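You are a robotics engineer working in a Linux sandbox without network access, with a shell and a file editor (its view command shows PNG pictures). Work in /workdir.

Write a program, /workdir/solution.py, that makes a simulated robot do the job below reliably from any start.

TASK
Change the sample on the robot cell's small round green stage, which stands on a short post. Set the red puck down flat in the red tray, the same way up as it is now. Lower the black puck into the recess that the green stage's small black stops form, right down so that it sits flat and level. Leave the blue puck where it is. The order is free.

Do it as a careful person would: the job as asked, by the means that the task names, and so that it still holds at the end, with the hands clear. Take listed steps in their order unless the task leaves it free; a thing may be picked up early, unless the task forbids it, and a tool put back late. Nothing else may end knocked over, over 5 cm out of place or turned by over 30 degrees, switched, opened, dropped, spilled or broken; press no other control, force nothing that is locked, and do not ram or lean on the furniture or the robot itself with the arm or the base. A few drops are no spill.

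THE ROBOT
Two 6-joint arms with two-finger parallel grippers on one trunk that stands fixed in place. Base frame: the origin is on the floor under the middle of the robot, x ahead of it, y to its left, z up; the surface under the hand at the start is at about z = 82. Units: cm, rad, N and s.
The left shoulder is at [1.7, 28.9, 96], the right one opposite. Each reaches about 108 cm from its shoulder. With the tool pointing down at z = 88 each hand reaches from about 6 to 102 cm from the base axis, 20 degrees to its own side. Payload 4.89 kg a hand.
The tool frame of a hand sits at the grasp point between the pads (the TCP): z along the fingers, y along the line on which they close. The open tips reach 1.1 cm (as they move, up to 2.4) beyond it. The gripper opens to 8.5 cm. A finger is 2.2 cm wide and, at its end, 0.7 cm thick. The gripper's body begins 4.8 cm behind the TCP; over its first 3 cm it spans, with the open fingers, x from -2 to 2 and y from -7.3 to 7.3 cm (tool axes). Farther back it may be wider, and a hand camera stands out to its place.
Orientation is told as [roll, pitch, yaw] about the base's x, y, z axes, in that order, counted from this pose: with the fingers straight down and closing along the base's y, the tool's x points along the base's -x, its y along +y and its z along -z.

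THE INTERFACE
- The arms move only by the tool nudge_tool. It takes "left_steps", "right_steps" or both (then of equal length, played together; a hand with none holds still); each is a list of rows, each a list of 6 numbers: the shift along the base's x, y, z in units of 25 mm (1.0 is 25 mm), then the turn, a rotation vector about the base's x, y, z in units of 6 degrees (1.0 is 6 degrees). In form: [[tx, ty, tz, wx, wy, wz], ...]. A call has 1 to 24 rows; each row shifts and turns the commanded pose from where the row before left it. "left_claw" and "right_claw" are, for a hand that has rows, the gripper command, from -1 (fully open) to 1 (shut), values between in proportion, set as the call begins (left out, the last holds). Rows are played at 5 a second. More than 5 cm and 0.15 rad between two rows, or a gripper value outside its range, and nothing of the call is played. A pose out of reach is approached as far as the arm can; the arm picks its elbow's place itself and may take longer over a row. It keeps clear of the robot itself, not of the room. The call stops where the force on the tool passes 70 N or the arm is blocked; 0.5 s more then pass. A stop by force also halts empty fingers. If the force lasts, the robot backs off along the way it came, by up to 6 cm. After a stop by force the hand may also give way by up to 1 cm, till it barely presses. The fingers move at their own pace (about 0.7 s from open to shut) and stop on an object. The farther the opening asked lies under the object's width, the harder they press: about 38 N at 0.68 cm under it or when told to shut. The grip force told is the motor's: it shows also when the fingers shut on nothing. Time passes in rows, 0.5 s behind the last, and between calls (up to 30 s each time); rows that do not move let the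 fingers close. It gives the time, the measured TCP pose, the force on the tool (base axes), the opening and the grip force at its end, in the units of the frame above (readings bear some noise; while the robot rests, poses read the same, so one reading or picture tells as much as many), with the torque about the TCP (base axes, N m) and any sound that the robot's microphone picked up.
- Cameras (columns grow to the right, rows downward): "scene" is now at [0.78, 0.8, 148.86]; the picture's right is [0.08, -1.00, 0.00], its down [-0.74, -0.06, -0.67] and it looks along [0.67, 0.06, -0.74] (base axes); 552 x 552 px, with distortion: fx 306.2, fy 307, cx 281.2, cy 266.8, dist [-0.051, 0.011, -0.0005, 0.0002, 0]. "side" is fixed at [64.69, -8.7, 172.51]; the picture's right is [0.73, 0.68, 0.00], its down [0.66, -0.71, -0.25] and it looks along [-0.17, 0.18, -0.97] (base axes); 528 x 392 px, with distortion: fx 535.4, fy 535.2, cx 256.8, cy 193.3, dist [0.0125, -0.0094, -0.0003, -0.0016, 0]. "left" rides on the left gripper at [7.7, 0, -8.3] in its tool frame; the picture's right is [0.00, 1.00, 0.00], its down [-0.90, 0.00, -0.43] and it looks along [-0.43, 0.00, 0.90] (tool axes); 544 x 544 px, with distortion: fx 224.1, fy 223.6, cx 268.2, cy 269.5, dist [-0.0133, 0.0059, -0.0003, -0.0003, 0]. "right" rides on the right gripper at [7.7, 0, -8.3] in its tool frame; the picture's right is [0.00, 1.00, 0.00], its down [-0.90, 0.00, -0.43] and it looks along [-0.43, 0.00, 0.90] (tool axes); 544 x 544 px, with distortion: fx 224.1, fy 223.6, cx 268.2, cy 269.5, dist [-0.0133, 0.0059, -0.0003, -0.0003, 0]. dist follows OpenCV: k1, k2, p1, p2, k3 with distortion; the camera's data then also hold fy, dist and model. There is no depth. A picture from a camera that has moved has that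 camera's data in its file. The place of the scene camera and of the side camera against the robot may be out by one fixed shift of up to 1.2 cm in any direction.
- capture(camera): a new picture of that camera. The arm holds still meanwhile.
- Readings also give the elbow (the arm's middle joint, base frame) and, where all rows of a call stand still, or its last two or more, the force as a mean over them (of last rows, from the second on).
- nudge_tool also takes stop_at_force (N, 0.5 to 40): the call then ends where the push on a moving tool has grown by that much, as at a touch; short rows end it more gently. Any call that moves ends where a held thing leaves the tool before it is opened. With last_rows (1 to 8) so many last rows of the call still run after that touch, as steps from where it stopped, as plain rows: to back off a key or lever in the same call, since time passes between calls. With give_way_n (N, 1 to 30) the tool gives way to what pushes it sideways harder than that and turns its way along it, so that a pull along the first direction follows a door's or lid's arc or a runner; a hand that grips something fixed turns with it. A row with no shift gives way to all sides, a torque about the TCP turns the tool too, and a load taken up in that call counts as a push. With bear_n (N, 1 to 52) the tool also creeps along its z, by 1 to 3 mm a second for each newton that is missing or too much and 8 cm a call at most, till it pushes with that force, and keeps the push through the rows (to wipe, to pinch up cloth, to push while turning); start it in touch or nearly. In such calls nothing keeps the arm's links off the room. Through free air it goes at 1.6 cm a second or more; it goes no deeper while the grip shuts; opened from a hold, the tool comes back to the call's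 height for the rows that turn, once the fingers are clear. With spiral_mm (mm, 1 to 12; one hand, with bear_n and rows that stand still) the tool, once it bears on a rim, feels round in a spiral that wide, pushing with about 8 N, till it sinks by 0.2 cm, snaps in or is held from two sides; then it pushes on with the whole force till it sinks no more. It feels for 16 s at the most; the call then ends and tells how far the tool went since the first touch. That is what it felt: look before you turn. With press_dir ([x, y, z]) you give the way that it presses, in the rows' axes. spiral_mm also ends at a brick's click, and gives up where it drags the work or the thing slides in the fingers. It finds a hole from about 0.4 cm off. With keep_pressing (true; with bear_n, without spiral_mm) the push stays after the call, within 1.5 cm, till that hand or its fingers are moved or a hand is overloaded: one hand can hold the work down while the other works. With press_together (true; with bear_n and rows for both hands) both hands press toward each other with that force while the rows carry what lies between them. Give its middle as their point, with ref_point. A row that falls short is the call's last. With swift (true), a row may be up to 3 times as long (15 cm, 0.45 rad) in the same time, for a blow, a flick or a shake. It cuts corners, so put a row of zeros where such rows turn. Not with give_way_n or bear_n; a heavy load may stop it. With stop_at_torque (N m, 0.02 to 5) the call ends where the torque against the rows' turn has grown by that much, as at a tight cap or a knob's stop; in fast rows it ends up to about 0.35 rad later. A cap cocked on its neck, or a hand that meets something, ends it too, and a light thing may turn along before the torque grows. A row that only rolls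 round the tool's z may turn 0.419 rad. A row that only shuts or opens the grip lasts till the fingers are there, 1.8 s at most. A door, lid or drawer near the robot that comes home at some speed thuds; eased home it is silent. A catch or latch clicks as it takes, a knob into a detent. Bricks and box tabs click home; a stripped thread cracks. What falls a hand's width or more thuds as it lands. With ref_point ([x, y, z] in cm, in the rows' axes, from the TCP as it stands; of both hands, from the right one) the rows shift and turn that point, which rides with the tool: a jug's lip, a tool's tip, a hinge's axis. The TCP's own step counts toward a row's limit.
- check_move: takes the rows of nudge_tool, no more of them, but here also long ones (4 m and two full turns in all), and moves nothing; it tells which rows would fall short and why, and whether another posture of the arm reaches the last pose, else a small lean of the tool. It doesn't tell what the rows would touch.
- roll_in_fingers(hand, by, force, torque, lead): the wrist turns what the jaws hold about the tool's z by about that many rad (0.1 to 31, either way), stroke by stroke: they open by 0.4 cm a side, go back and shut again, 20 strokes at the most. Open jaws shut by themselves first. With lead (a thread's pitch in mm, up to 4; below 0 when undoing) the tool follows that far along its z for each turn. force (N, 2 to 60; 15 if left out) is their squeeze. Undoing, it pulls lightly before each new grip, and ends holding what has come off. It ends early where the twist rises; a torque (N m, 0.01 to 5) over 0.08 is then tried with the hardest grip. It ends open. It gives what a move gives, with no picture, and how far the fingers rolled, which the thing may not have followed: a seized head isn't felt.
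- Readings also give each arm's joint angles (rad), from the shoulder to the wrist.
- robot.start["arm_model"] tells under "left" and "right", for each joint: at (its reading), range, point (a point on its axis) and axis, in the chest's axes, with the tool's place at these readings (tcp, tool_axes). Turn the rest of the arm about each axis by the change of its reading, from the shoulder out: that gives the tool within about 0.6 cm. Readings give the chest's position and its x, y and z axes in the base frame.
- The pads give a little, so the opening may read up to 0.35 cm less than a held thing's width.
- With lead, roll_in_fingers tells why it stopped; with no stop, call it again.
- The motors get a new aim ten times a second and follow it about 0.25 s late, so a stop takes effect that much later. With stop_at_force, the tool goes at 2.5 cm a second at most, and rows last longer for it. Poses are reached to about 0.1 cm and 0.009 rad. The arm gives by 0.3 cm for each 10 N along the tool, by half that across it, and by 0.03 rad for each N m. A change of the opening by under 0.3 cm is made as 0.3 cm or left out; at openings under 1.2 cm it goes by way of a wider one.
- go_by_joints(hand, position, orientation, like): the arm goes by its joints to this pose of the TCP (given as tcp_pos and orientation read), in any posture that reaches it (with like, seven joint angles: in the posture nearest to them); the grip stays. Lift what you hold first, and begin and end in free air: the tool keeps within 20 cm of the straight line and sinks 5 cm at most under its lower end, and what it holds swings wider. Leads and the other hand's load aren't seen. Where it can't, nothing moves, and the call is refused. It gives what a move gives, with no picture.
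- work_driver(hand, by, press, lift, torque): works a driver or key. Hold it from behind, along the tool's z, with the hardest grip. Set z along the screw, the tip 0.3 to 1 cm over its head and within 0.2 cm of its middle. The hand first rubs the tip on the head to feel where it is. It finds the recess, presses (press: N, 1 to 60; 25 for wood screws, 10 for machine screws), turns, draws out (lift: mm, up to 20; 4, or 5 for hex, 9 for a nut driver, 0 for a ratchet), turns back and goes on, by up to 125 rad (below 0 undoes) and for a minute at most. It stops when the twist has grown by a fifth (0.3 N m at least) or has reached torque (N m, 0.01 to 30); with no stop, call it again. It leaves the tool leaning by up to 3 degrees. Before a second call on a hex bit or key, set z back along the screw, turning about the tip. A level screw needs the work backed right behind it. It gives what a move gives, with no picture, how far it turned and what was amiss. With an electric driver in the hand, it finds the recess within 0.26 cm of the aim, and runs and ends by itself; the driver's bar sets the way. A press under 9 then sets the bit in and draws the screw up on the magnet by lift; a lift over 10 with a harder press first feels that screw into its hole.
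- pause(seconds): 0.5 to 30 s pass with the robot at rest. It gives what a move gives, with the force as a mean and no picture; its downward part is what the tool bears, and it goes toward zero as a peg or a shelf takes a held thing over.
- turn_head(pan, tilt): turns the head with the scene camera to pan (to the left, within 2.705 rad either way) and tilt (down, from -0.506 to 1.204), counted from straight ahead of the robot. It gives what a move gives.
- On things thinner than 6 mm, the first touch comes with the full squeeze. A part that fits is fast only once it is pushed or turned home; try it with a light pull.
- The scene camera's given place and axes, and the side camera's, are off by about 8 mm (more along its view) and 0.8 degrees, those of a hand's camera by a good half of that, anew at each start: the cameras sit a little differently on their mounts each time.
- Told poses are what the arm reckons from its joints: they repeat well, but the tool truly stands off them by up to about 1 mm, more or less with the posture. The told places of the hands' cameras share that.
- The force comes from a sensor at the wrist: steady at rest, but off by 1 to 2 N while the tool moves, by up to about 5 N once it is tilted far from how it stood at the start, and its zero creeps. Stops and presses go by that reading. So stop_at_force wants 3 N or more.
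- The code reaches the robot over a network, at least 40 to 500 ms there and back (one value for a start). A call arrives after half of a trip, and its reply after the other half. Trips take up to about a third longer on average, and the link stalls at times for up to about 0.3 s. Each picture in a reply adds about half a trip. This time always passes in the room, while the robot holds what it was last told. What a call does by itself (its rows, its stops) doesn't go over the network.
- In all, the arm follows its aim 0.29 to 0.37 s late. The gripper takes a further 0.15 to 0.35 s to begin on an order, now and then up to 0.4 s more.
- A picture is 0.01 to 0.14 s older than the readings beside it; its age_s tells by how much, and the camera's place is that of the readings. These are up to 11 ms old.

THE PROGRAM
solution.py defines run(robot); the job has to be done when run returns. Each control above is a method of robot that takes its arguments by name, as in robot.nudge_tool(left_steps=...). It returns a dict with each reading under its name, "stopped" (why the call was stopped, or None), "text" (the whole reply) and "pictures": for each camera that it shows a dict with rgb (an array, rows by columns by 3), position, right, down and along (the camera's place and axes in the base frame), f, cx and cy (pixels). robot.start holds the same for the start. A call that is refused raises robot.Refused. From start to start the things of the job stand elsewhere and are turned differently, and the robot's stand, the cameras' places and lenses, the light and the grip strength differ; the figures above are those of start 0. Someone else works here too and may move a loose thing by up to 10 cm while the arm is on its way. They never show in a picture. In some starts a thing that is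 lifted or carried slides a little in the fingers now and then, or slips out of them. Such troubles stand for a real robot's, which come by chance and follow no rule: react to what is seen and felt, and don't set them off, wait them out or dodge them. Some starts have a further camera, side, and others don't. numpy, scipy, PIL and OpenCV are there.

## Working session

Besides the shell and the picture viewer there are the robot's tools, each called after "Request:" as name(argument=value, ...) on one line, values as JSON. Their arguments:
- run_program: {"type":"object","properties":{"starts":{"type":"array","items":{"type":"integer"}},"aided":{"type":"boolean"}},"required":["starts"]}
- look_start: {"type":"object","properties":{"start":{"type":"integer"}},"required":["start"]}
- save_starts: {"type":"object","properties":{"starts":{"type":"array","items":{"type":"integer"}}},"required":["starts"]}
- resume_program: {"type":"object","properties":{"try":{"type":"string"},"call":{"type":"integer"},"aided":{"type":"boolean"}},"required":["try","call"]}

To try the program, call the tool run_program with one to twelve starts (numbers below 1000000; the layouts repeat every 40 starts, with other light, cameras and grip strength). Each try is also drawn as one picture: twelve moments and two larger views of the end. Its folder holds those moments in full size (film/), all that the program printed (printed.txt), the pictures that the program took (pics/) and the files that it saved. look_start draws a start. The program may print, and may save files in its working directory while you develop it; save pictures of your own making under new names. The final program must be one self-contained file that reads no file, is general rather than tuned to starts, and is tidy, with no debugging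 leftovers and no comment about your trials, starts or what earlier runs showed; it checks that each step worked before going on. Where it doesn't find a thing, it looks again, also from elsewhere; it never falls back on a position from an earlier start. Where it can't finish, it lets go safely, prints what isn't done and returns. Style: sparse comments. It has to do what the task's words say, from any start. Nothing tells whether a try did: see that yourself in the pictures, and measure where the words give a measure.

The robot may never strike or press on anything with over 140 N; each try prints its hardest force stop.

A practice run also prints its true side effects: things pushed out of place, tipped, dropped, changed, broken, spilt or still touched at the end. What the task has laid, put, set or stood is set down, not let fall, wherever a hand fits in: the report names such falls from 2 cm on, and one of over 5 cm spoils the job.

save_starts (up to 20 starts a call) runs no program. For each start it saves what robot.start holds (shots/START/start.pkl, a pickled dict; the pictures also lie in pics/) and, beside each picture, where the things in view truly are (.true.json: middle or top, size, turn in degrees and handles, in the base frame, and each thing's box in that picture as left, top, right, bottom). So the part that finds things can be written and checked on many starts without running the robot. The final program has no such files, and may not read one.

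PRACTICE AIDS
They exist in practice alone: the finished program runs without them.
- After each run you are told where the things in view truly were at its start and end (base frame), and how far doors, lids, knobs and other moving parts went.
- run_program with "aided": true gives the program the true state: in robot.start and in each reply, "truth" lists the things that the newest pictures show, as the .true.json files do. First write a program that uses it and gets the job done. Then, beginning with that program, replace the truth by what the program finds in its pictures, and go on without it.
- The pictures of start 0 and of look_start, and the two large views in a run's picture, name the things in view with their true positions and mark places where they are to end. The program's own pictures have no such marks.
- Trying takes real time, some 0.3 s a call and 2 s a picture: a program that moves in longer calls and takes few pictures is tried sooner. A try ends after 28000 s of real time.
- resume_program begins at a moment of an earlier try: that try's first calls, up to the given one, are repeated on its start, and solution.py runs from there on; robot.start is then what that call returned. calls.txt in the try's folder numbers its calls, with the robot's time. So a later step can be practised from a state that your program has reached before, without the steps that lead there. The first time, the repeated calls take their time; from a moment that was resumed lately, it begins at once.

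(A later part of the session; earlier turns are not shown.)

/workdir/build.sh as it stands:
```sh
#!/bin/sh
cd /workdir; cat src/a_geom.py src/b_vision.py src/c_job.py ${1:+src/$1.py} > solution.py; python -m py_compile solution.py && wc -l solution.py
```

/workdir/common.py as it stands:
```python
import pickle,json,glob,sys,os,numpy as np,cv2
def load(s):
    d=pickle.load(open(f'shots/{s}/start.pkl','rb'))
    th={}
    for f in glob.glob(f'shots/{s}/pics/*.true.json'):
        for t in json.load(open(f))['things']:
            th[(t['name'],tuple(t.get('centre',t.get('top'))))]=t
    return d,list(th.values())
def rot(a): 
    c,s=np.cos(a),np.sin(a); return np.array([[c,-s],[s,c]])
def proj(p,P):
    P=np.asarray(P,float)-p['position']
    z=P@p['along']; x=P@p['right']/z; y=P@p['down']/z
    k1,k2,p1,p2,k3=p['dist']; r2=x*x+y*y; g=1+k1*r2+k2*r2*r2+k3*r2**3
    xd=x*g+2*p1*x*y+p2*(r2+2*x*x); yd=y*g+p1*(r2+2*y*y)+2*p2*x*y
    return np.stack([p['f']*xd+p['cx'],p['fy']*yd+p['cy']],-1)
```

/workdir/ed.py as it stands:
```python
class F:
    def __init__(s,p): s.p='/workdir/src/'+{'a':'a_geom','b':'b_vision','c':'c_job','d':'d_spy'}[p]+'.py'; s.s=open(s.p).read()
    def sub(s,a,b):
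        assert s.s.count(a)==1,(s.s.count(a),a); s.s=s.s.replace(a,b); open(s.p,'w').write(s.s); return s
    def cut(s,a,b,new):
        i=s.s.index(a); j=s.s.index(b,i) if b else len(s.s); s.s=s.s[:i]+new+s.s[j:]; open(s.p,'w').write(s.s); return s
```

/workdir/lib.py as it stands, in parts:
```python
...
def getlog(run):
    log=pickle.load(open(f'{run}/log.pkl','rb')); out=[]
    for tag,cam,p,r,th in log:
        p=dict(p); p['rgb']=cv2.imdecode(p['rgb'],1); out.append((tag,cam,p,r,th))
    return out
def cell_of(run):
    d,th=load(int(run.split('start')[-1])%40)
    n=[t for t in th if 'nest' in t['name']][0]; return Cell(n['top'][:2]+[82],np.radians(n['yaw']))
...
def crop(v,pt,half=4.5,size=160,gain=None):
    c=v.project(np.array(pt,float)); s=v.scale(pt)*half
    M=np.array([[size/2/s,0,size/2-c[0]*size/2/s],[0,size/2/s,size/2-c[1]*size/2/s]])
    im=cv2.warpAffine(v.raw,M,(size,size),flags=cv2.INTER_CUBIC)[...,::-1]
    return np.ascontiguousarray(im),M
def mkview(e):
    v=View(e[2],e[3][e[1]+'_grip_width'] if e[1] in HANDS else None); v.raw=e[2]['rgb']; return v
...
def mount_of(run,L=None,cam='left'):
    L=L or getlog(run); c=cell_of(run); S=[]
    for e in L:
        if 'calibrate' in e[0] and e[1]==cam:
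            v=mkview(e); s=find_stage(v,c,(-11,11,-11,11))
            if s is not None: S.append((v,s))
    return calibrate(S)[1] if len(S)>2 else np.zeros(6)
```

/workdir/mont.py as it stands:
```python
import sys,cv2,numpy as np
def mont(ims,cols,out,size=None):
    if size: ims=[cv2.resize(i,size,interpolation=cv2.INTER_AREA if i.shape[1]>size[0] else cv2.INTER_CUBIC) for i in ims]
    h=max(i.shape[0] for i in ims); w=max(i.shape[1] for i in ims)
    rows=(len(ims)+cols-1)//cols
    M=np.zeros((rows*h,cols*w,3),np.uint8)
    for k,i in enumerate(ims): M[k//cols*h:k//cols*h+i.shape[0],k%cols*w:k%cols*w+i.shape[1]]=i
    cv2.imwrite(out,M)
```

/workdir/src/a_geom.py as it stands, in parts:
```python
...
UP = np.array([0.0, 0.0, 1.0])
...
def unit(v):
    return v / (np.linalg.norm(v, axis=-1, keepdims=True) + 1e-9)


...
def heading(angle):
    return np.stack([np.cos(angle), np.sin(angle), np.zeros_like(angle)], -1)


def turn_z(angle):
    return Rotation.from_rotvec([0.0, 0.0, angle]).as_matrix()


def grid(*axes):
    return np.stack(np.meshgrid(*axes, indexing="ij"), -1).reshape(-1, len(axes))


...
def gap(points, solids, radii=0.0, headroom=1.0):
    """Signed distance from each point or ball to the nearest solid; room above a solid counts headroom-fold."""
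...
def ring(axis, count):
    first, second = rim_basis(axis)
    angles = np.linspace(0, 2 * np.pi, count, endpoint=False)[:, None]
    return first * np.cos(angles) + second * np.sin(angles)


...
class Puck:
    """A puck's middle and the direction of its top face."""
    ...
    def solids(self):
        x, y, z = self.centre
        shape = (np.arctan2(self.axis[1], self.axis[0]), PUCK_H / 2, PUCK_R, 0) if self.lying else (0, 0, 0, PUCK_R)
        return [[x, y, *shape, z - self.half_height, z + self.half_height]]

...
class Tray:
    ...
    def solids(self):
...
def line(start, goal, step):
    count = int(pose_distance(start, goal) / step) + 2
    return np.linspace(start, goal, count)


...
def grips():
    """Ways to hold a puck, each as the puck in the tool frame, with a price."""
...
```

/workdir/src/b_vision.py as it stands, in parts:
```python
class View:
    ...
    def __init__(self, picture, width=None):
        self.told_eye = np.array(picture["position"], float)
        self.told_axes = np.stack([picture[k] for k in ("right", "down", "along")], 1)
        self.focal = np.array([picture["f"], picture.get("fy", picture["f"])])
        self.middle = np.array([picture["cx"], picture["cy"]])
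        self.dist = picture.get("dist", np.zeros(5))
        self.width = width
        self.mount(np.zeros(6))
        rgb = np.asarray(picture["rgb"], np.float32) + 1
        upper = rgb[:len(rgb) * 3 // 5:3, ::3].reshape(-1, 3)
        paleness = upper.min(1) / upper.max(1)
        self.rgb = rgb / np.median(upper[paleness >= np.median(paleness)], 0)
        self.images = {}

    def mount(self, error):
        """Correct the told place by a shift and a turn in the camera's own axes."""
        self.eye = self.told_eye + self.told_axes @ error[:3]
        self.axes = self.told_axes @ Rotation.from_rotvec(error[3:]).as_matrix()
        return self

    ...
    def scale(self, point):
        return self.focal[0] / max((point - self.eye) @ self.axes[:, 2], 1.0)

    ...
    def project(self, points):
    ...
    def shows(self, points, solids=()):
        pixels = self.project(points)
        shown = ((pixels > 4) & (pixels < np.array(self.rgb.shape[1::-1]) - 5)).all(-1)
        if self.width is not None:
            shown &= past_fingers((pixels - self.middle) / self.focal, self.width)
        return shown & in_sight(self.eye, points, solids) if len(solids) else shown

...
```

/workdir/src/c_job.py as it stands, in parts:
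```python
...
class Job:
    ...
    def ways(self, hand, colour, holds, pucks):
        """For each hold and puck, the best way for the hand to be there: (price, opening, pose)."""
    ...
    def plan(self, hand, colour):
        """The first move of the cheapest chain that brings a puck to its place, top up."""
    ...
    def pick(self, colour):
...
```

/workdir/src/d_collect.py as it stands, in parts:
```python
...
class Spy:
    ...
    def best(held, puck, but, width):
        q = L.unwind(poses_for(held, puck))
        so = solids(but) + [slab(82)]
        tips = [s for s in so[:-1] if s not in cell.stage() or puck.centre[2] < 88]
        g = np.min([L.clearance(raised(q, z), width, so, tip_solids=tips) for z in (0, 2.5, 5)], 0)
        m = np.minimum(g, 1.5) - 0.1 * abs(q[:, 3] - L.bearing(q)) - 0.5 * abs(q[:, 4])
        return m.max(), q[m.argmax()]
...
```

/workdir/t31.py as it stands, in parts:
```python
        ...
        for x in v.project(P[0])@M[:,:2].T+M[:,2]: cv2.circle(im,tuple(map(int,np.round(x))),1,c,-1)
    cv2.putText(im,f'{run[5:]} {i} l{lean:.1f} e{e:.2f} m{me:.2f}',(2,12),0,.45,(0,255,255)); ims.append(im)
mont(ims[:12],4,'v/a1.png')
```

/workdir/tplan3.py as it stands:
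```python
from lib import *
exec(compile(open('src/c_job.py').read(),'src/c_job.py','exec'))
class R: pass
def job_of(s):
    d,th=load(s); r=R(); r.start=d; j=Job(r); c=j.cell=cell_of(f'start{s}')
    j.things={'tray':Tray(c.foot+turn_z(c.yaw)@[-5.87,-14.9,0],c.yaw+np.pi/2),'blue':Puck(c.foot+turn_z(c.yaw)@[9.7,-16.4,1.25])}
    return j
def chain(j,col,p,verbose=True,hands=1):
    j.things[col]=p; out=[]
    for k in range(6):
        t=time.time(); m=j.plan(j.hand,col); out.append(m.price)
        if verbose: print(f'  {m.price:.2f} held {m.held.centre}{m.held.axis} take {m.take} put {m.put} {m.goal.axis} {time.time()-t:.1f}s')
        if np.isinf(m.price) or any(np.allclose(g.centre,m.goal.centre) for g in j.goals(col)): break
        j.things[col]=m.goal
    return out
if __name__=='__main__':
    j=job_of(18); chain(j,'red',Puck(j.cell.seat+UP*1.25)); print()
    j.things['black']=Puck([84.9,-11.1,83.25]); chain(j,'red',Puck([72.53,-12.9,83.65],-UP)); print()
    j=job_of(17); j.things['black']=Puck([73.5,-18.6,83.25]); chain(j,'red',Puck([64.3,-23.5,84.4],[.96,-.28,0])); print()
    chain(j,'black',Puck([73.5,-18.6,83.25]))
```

View /workdir/v/a1.png

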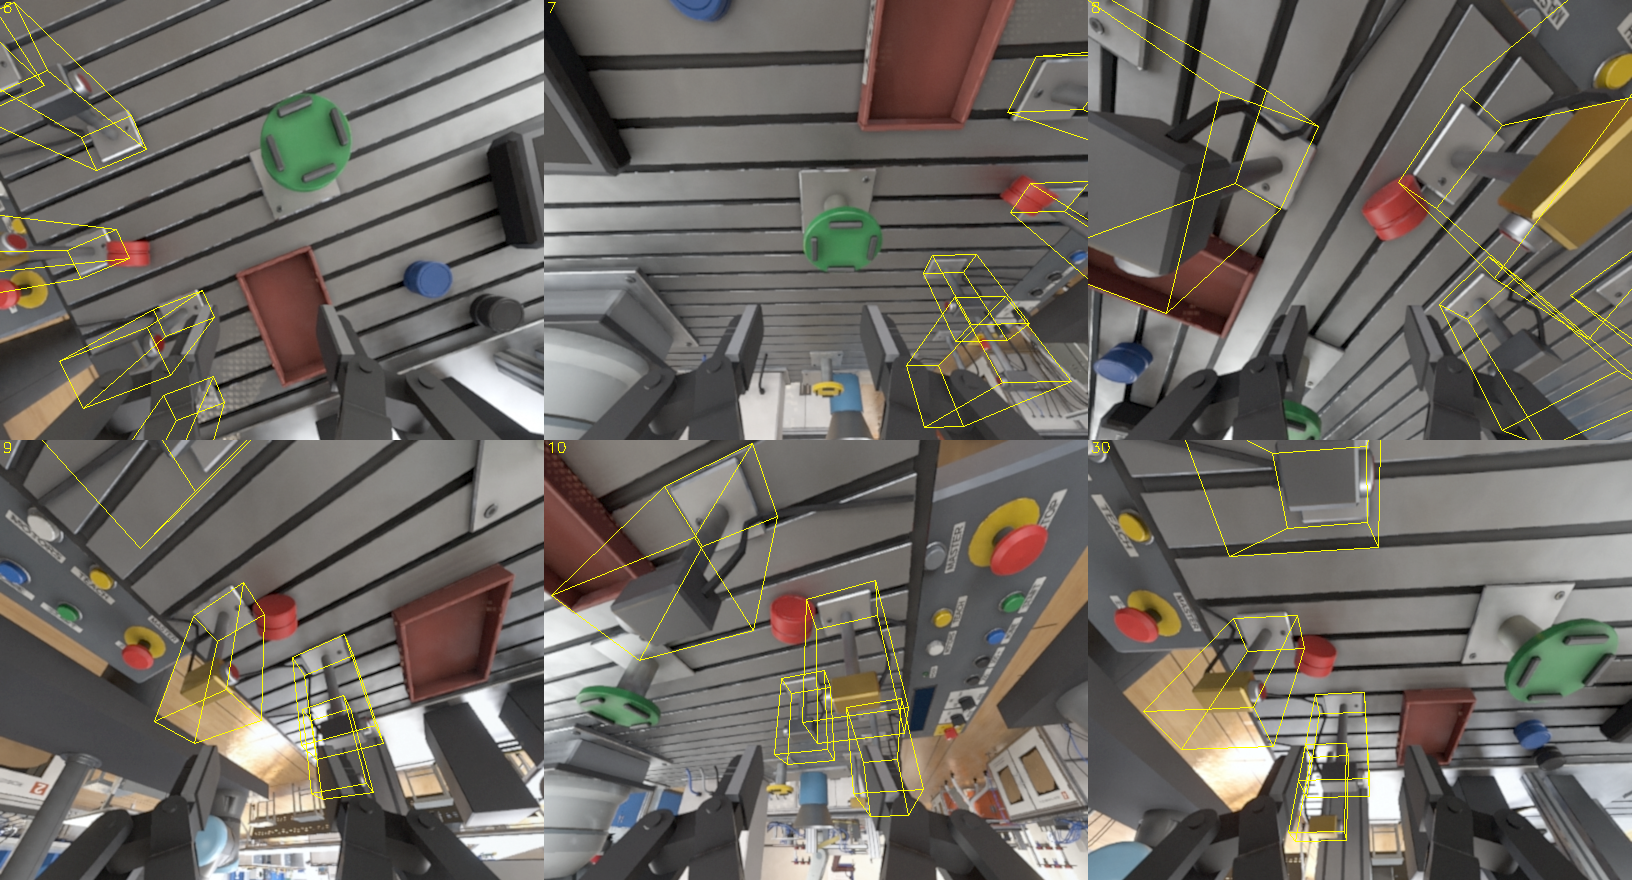

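```bash
cd /workdir && cat > t36.py <<'E'
from lib import *
run=glob.glob('runs/029_start213')[0]; L=getlog(run); c=cell_of(run); ims=[]; m=mount_of(run,L)
SENS=[(-17.6,-10.2,12.3),(-20.9,-20.85,13.4),(-24.1,0.15,13.4),(-17.0,10.75,11.3)]
def parts(x,y,top): return [[x-2.5,x+2.5,y-1.8,y+1.8,0,.5],[x-3.9,x+.7,y-.8,y+.8,0,top-2],[x-2,x+2.6,y-1.2,y+1.2,top-5,top]]
V=[mkview(e).mount(m) for e in L]
for s in SENS:
    mid=c.foot+turn_z(c.yaw)@[s[0],s[1],s[2]/2]
    ok=[i for i,v in enumerate(V) if v.shows(np.array([mid-UP*6,mid+UP*6.5])).all() and (mid-v.eye)@v.axes[:,2]>8]
    ok.sort(key=lambda i:-V[i].scale(mid)*(unit(mid-V[i].eye)@V[i].axes[:,2])**2); pick=[]
    for i in ok:
        if all(unit(mid-V[i].eye)@unit(mid-V[j].eye)<.9 for j in pick): pick.append(i)
    for i in (pick*4)[:4]:
        v=V[i]; im,M=crop(v,mid,8,330); im=np.uint8(255*(im/255)**.7)
        for b in np.array(parts(*s)):
            Q=(v.project(c.foot+grid(b[:2],b[2:4],b[4:])@turn_z(c.yaw).T)@M[:,:2].T+M[:,2]).astype(int)
            for a in range(8):
                for k in (1,2,4):
                    if not a&k: cv2.line(im,tuple(map(int,Q[a])),tuple(map(int,Q[a|k])),(0,255,255),1)
        cv2.putText(im,str(i),(2,12),0,.5,(0,255,255)); ims.append(im)
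mont(ims,4,'v/a1.png')
E
python t36.py
```

```text
(no output)
```

View /workdir/v/a1.png

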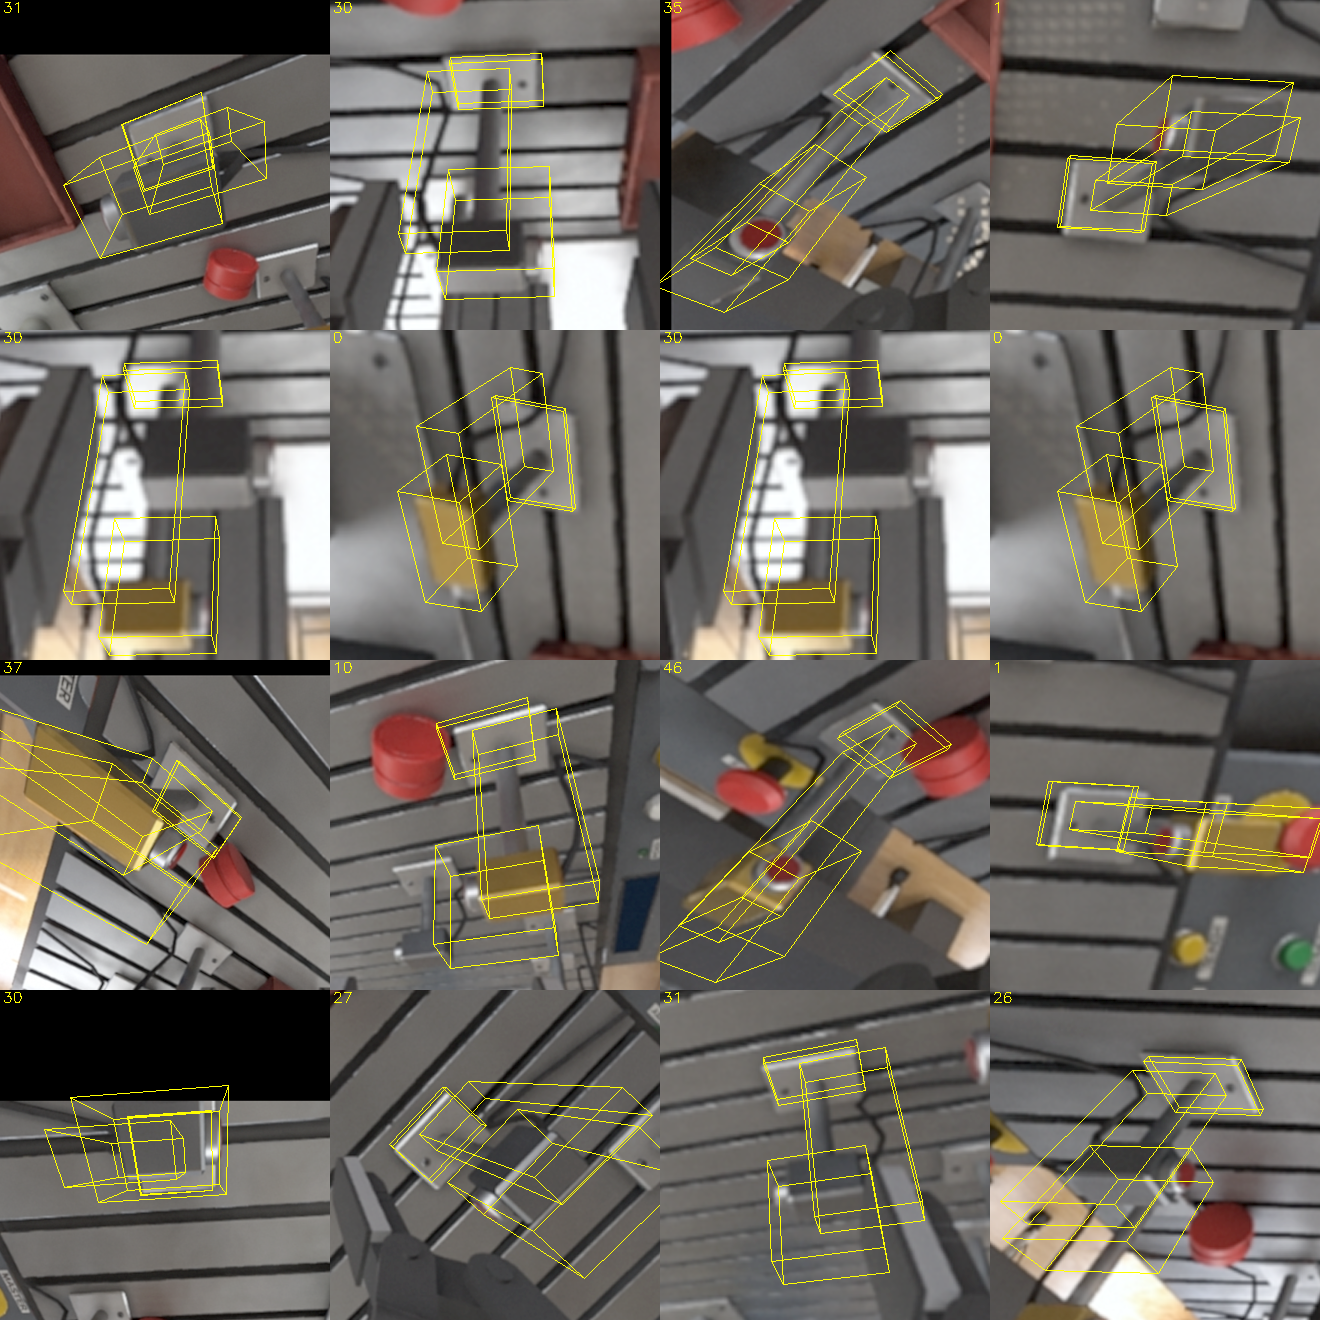

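```bash
cd /workdir && cat > t36.py <<'E'
from lib import *
SENS=[(-17.8,-10.1,11.2),(-21.2,-20.85,12.2),(-24.8,0.15,12.2),(-17.0,10.75,10.2)]
def parts(x,y,top): return [[x-2.5,x+2.5,y-1.8,y+1.8,0,.5],[x-1.8,x+2.5,y-1.1,y+1.1,top-4.6,top]]
C={k:[] for k in range(4)}
for run in sorted(glob.glob('runs/029*')+glob.glob('runs/026_start20[16]')+glob.glob('runs/024_start23[34]')):
    log=pickle.load(open(run+'/log.pkl','rb')); c=cell_of(run)
    for k,s in enumerate(SENS):
        mid=c.foot+turn_z(c.yaw)@[s[0],s[1],s[2]-2]; best=[]
        for i,e in enumerate(log):
            p=e[2]; d=mid-p['position']; loc=np.array([d@p['right'],d@p['down'],d@p['along']])
            if loc[2]>6 and abs(loc[0]/loc[2])<.95 and -.95<loc[1]/loc[2]<.15: best.append((np.linalg.norm(unit(d)[:2])**2/np.linalg.norm(d),run,i))
        if best: C[k].append(max(best))
ims=[]
for k,s in enumerate(SENS):
    for _,run,i in (sorted(C[k])[::-1]*5)[:5]:
        L=getlog(run); c=cell_of(run); v=mkview(L[i]).mount(mount_of(run,L,L[i][1])); mid=c.foot+turn_z(c.yaw)@[s[0],s[1],s[2]-4]
        im,M=crop(v,mid,8,280); im=np.uint8(255*(im/255)**.7)
        for b in np.array(parts(*s)):
            Q=(v.project(c.foot+grid(b[:2],b[2:4],b[4:])@turn_z(c.yaw).T)@M[:,:2].T+M[:,2]).astype(int)
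            for a in range(8):
                for k in (1,2,4):
                    if not a&k: cv2.line(im,tuple(map(int,Q[a])),tuple(map(int,Q[a|k])),(0,255,255),1)
        cv2.putText(im,f'{run[5:]} {i}',(2,12),0,.5,(0,255,255)); ims.append(im)
mont(ims,5,'v/a1.png')
E
python t36.py
```

```text
(no output)
```

View /workdir/v/a1.png

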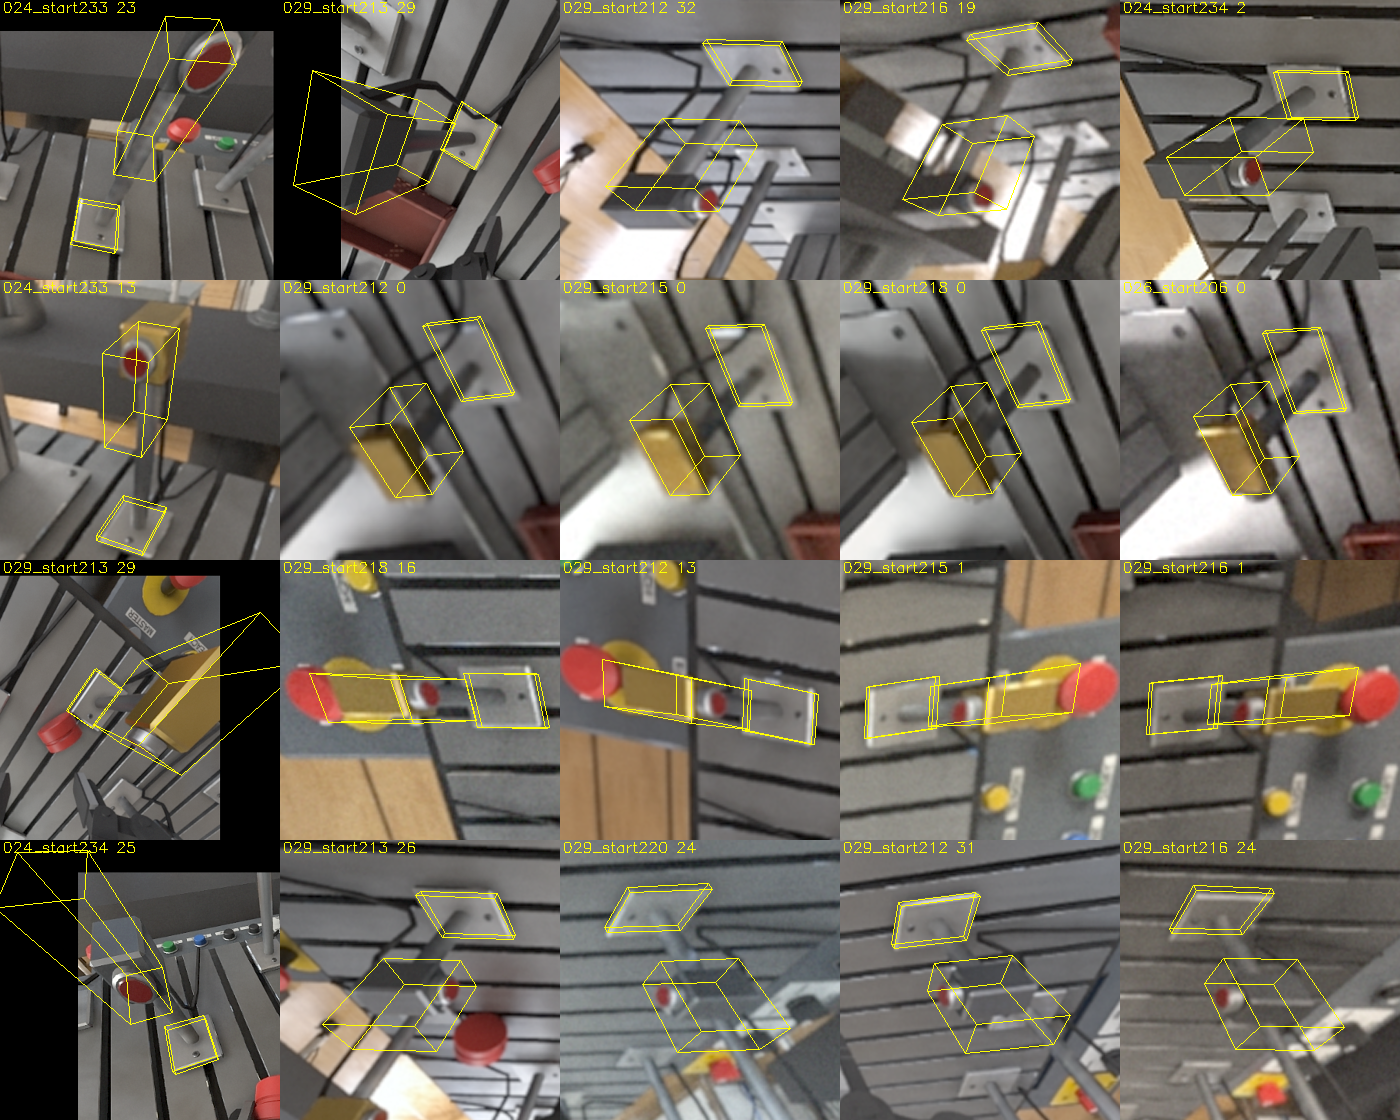

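```bash
cd /workdir && sed -i 's/^SENS=.*/SENS=[(-17.9,-10.0,12.2),(-21.3,-20.7,13.2),(-24.8,0.15,11.2),(-17.0,10.75,8.2)]/; s/\[x-1.8,x+2.5,y-1.1,y+1.1,top-4.6,top\]/[x-1.8,x+2.4,y-1.,y+1.,top-3.4,top]/; s/crop(v,mid,8,280)/crop(v,mid+UP*2.3,4.5,200)/' t36.py && python t36.py
```

```text
(no output)
```

View /workdir/v/a1.png

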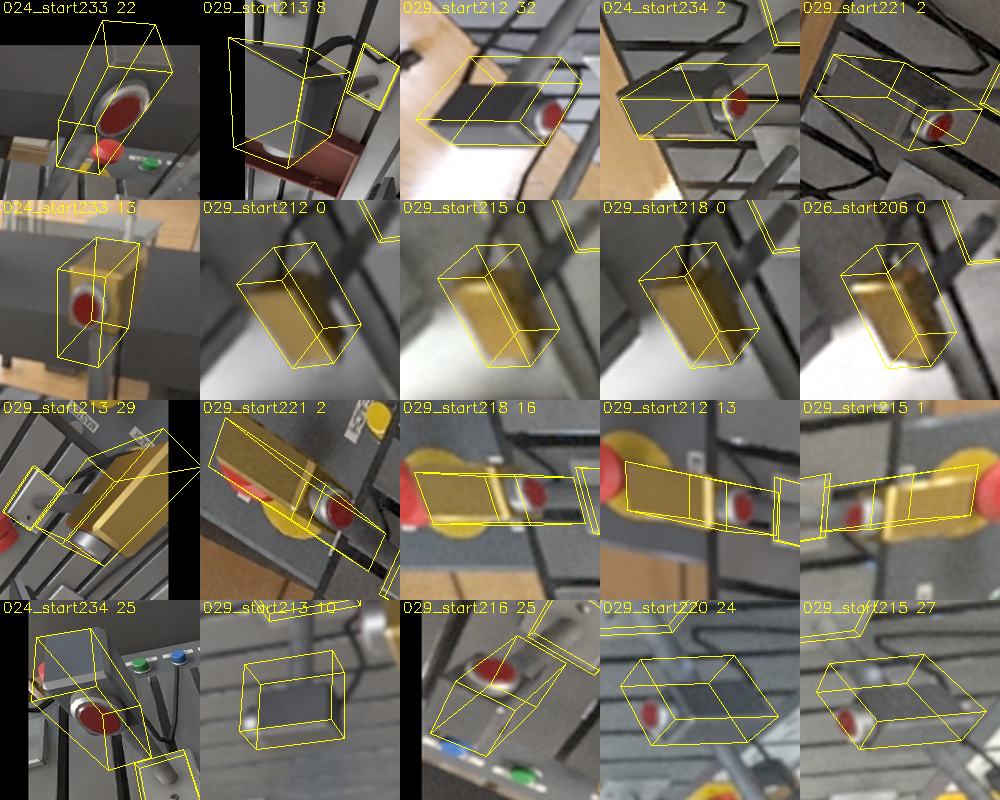

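```bash
cd /workdir && cat > e.py <<'E'
from ed import F
a=F('a')
a.cut('    [-21.5, -15.0, -12.0','    [-22.0, 8.0, 33.0','''    [-31.0, -22.0, 19.0, 50.0, 0.0, 14.2],      # row of sensors
''')
a.sub('''# foot of the stage
])''','''# foot of the stage
] + [box for x, y, top in SENSORS for box in (
    [x - 2.5, x + 2.5, y - 1.8, y + 1.8, 0.0, 0.5],
    [x - 3.9, x + 0.7, y - 0.8, y + 0.8, 0.0, top - 1.0],
    [x - 1.9, x + 2.5, y - 1.2, y + 1.2, top - 3.0, top],
)])''').sub('FITTINGS = np.array([','SENSORS = [(-17.9, -10.0, 12.2), (-21.3, -20.7, 13.2), (-24.8, 0.1, 11.2), (-17.0, 10.8, 8.2)]\nFITTINGS = np.array([')
E
python e.py; ./build.sh; cat t18.py; cat t27.py | head -20
```

```text
1418 solution.py
from tplan3 import *
holds,prices=zip(*grips())
for s in map(int,sys.argv[1:]):
    j=job_of(s); c=j.cell; print(s,c.foot,np.degrees(c.yaw).round()); T=[]
    d,th=load(s); b=black_of((0,0,0,0,th),c)
    XS=np.arange(15,27,1.)
    for Y in (-20.5,-22,-23.5):
        P=[Puck(c.foot+turn_z(c.yaw)@[X,max(Y,-23.8),1.25]) for X in XS]
        free=[gap(p.centre[None],j.solids('black'))[0]>1.95 and gap(p.centre[None]-UP*.9,j.solids('black'))[0]>1.95 and np.linalg.norm(p.centre-b)<10.3 for p in P]
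        Q=[p for p,f in zip(P,free) if f]
        if not Q: continue
        pr=iter(np.min([(j.ways(h,'black',holds,Q)[...,0]+np.array(prices)[:,None]).min(0) for h in (j.hand,)],0)); row=''
        for f,q in zip(free,P):
            if not f: row+=' '; continue
            p=next(pr); j.things['black']=q; t=time.time(); sl=p>2.5 and j.plan_slide('black'); T.append(time.time()-t)
            row+= f'{np.linalg.norm(sl[1]):.0f}' if sl else '.' if p<2.5 else 'o' if p<5 else 'x' if p<99 else '#'
        print(f'{Y:4.0f}',row)
    print(max(T))
from tplan3 import *
for s in range(40):
    j=job_of(s); c=j.cell; d,th=load(s); j.things['black']=Puck(black_of((0,0,0,0,th),c)); j.things['red']=Puck(c.seat+UP*1.25)
    a=j.plan(j.hand,'red'); j.things['red']=a.goal; b=j.plan(j.hand,'black')
    def g(m,col):
        P=np.array([m.take[1:],m.put[1:]]); C,r=j.hand.link_balls(P); return gap(C,j.solids(col),r).min()
    if s in (2,13,28,31,39,8) or max(a.price,b.price)>1.5 or min(g(a,'red'),g(b,'black'))<5: print(s,'%.2f %.2f'%(a.price,b.price),a.take[-1].round(2),b.take[-1].round(2),'link gaps %.1f %.1f'%(g(a,'red'),g(b,'black')))
```

```bash
cd /workdir && cat tplan3.py; cat > t37.py <<'E'
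from tplan3 import *
j=job_of(13); j.things['red']=Puck([53.75,13.7,84],[-.35,-.94,0]); t=time.time(); print(j.plan(j.hand,'red')[::2],j.plan(j.spare,'red').price,time.time()-t)
holds,prices=zip(*grips()); rng=np.random.default_rng(1); n=bad=0
for k in range(90):
    s=int(rng.integers(40)); j=job_of(s); c=j.cell; R=turn_z(c.yaw)
    p=c.foot+R@[rng.uniform(-9,9),rng.uniform(-9,3),2]; d=heading(np.array(rng.uniform(0,6.28))); ax=np.cross(UP,d); S=j.solids('red')
    body=lambda p: np.concatenate([p+ring(ax,24)*2+ax*e for e in (-1.25,0,1.25)])
    if gap(body(p),S).min()<0: continue
    for _ in range(350):
        if gap(body(p+d*.1),S).min()<0: break
        p=p+d*.1
    else: continue
    q=Puck(p,ax); pr=[(j.ways(h,'red',holds,[q])[:,0,0]+prices).min() for h in (j.hand,j.spare)]; n+=1
    if min(pr)>6: bad+=1; print(s,((p-c.foot)@R)[:2],(ax@R)[:2],np.array(pr))
print(bad,n)
E
python t37.py
```

```text
from lib import *
exec(compile(open('src/c_job.py').read(),'src/c_job.py','exec'))
class R: pass
def job_of(s):
    d,th=load(s); r=R(); r.start=d; j=Job(r); c=j.cell=cell_of(f'start{s}')
    j.things={'tray':Tray(c.foot+turn_z(c.yaw)@[-5.87,-14.9,0],c.yaw+np.pi/2),'blue':Puck(c.foot+turn_z(c.yaw)@[9.7,-16.4,1.25])}
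    return j
def chain(j,col,p,verbose=True,hands=1):
    j.things[col]=p; out=[]
    for k in range(6):
        t=time.time(); m=j.plan(j.hand,col); out.append(m.price)
        if verbose: print(f'  {m.price:.2f} held {m.held.centre}{m.held.axis} take {m.take} put {m.put} {m.goal.axis} {time.time()-t:.1f}s')
        if np.isinf(m.price) or any(np.allclose(g.centre,m.goal.centre) for g in j.goals(col)): break
        j.things[col]=m.goal
    return out
if __name__=='__main__':
    j=job_of(18); chain(j,'red',Puck(j.cell.seat+UP*1.25)); print()
    j.things['black']=Puck([84.9,-11.1,83.25]); chain(j,'red',Puck([72.53,-12.9,83.65],-UP)); print()
    j=job_of(17); j.things['black']=Puck([73.5,-18.6,83.25]); chain(j,'red',Puck([64.3,-23.5,84.4],[.96,-.28,0])); print()
    chain(j,'black',Puck([73.5,-18.6,83.25]))
(np.float64(4.217686151442027), array([ 4.  , 53.75, 13.7 , 86.84, -0.36,  0.  ]), <lib.Puck object at 0x7f67f6eafa70>) 11.621376830353555 11.688786745071411
29 [25.68 15.46] [-0.73  0.69] [inf inf]
36 [-4.63 -5.49] [0.79 0.61] [inf inf]
32 [29.68  6.92] [-0.49  0.87] [inf inf]
8 [6.02 1.17] [ 0.58 -0.81] [inf inf]
4 32
```

```bash
cd /workdir && python t27.py; ./build.sh d_spy; grep -n "touch_down -> False" -B12 -A14 runs/029_start223/trace.txt | grep -v nudge | cut -c1-170
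```

```text
0 0.29 0.43 0.0 -0.17 link gaps 8.1 3.7
2 0.28 0.55 0.0 0.35 link gaps 8.4 9.0
8 0.39 0.38 0.17 0.17 link gaps 7.4 8.1
13 0.28 0.53 0.0 0.35 link gaps 8.5 7.3
28 0.29 0.72 0.0 0.52 link gaps 6.4 5.0
29 0.30 0.64 0.0 0.52 link gaps 6.1 5.0
31 0.28 0.72 0.0 0.52 link gaps 9.0 5.1
39 0.31 0.82 0.0 0.52 link gaps 5.8 4.1
1471 solution.py
83-  91.1    fit_held -> (Puck([-0.09 -0.    2.12],[ 0.21  0.   -0.98]), 0.57) [0.3s]
84-  91.1     fit_puck:blue -> (Puck([ 80.   -19.99  83.25],[0. 0. 1.]), 0.70) [0.0s]
85-  91.1     fit_puck:red -> (Puck([ 64.42 -18.14  83.65],[0. 0. 1.]), 0.77) [0.0s]
86-  91.1    anything_moved -> False [0.0s]
87-  91.1   carry -> Puck([70.69 -3.39 91.25],[0. 0. 1.]) [0.9s]
89-  94.7    PIC 14 [([64.5, -18.1, 83.6], 0), ([70.7, -3.3, 92.5], 2), ([80.1, -19.9, 83.2], 0)]
90-  94.7    fit_held -> (Puck([-0.1  -0.    2.08],[ 0.21  0.   -0.98]), 0.68) [0.3s]
93-  98.9    PIC 15 [([64.5, -18.1, 83.6], 0), ([70.7, -3.3, 91.3], 2), ([80.1, -19.9, 83.2], 0)]
94-  98.9    fit_held -> (Puck([-0.14 -0.    1.83],[ 0.16 -0.   -0.99]), 0.48) [0.3s]
95:  98.9   touch_down -> False [0.7s]
97- 101.0    PIC 16 [([64.5, -18.1, 83.6], 0), ([70.7, -3.2, 92.2], 1), ([80.1, -19.9, 83.2], 0)]
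98- 101.0    fit_held -> (Puck([-0.12 -0.    2.12],[ 0.21  0.   -0.98]), 0.67) [0.3s]
101- 105.3    PIC 17 [([64.5, -18.1, 83.6], 0), ([70.8, -3.0, 91.3], 2), ([80.1, -19.9, 83.2], 0)]
102- 105.3    fit_held -> (Puck([-0.13 -0.    2.15],[ 0.22 -0.   -0.98]), 0.62) [0.3s]
103- 105.3   touch_down -> True [0.7s]
106- 110.3  place -> None [2.3s]
108- 112.4   PIC 18 [([64.5, -18.1, 83.6], 0), ([70.8, -3.1, 91.2], 0), ([80.1, -19.9, 83.2], 0)]
```

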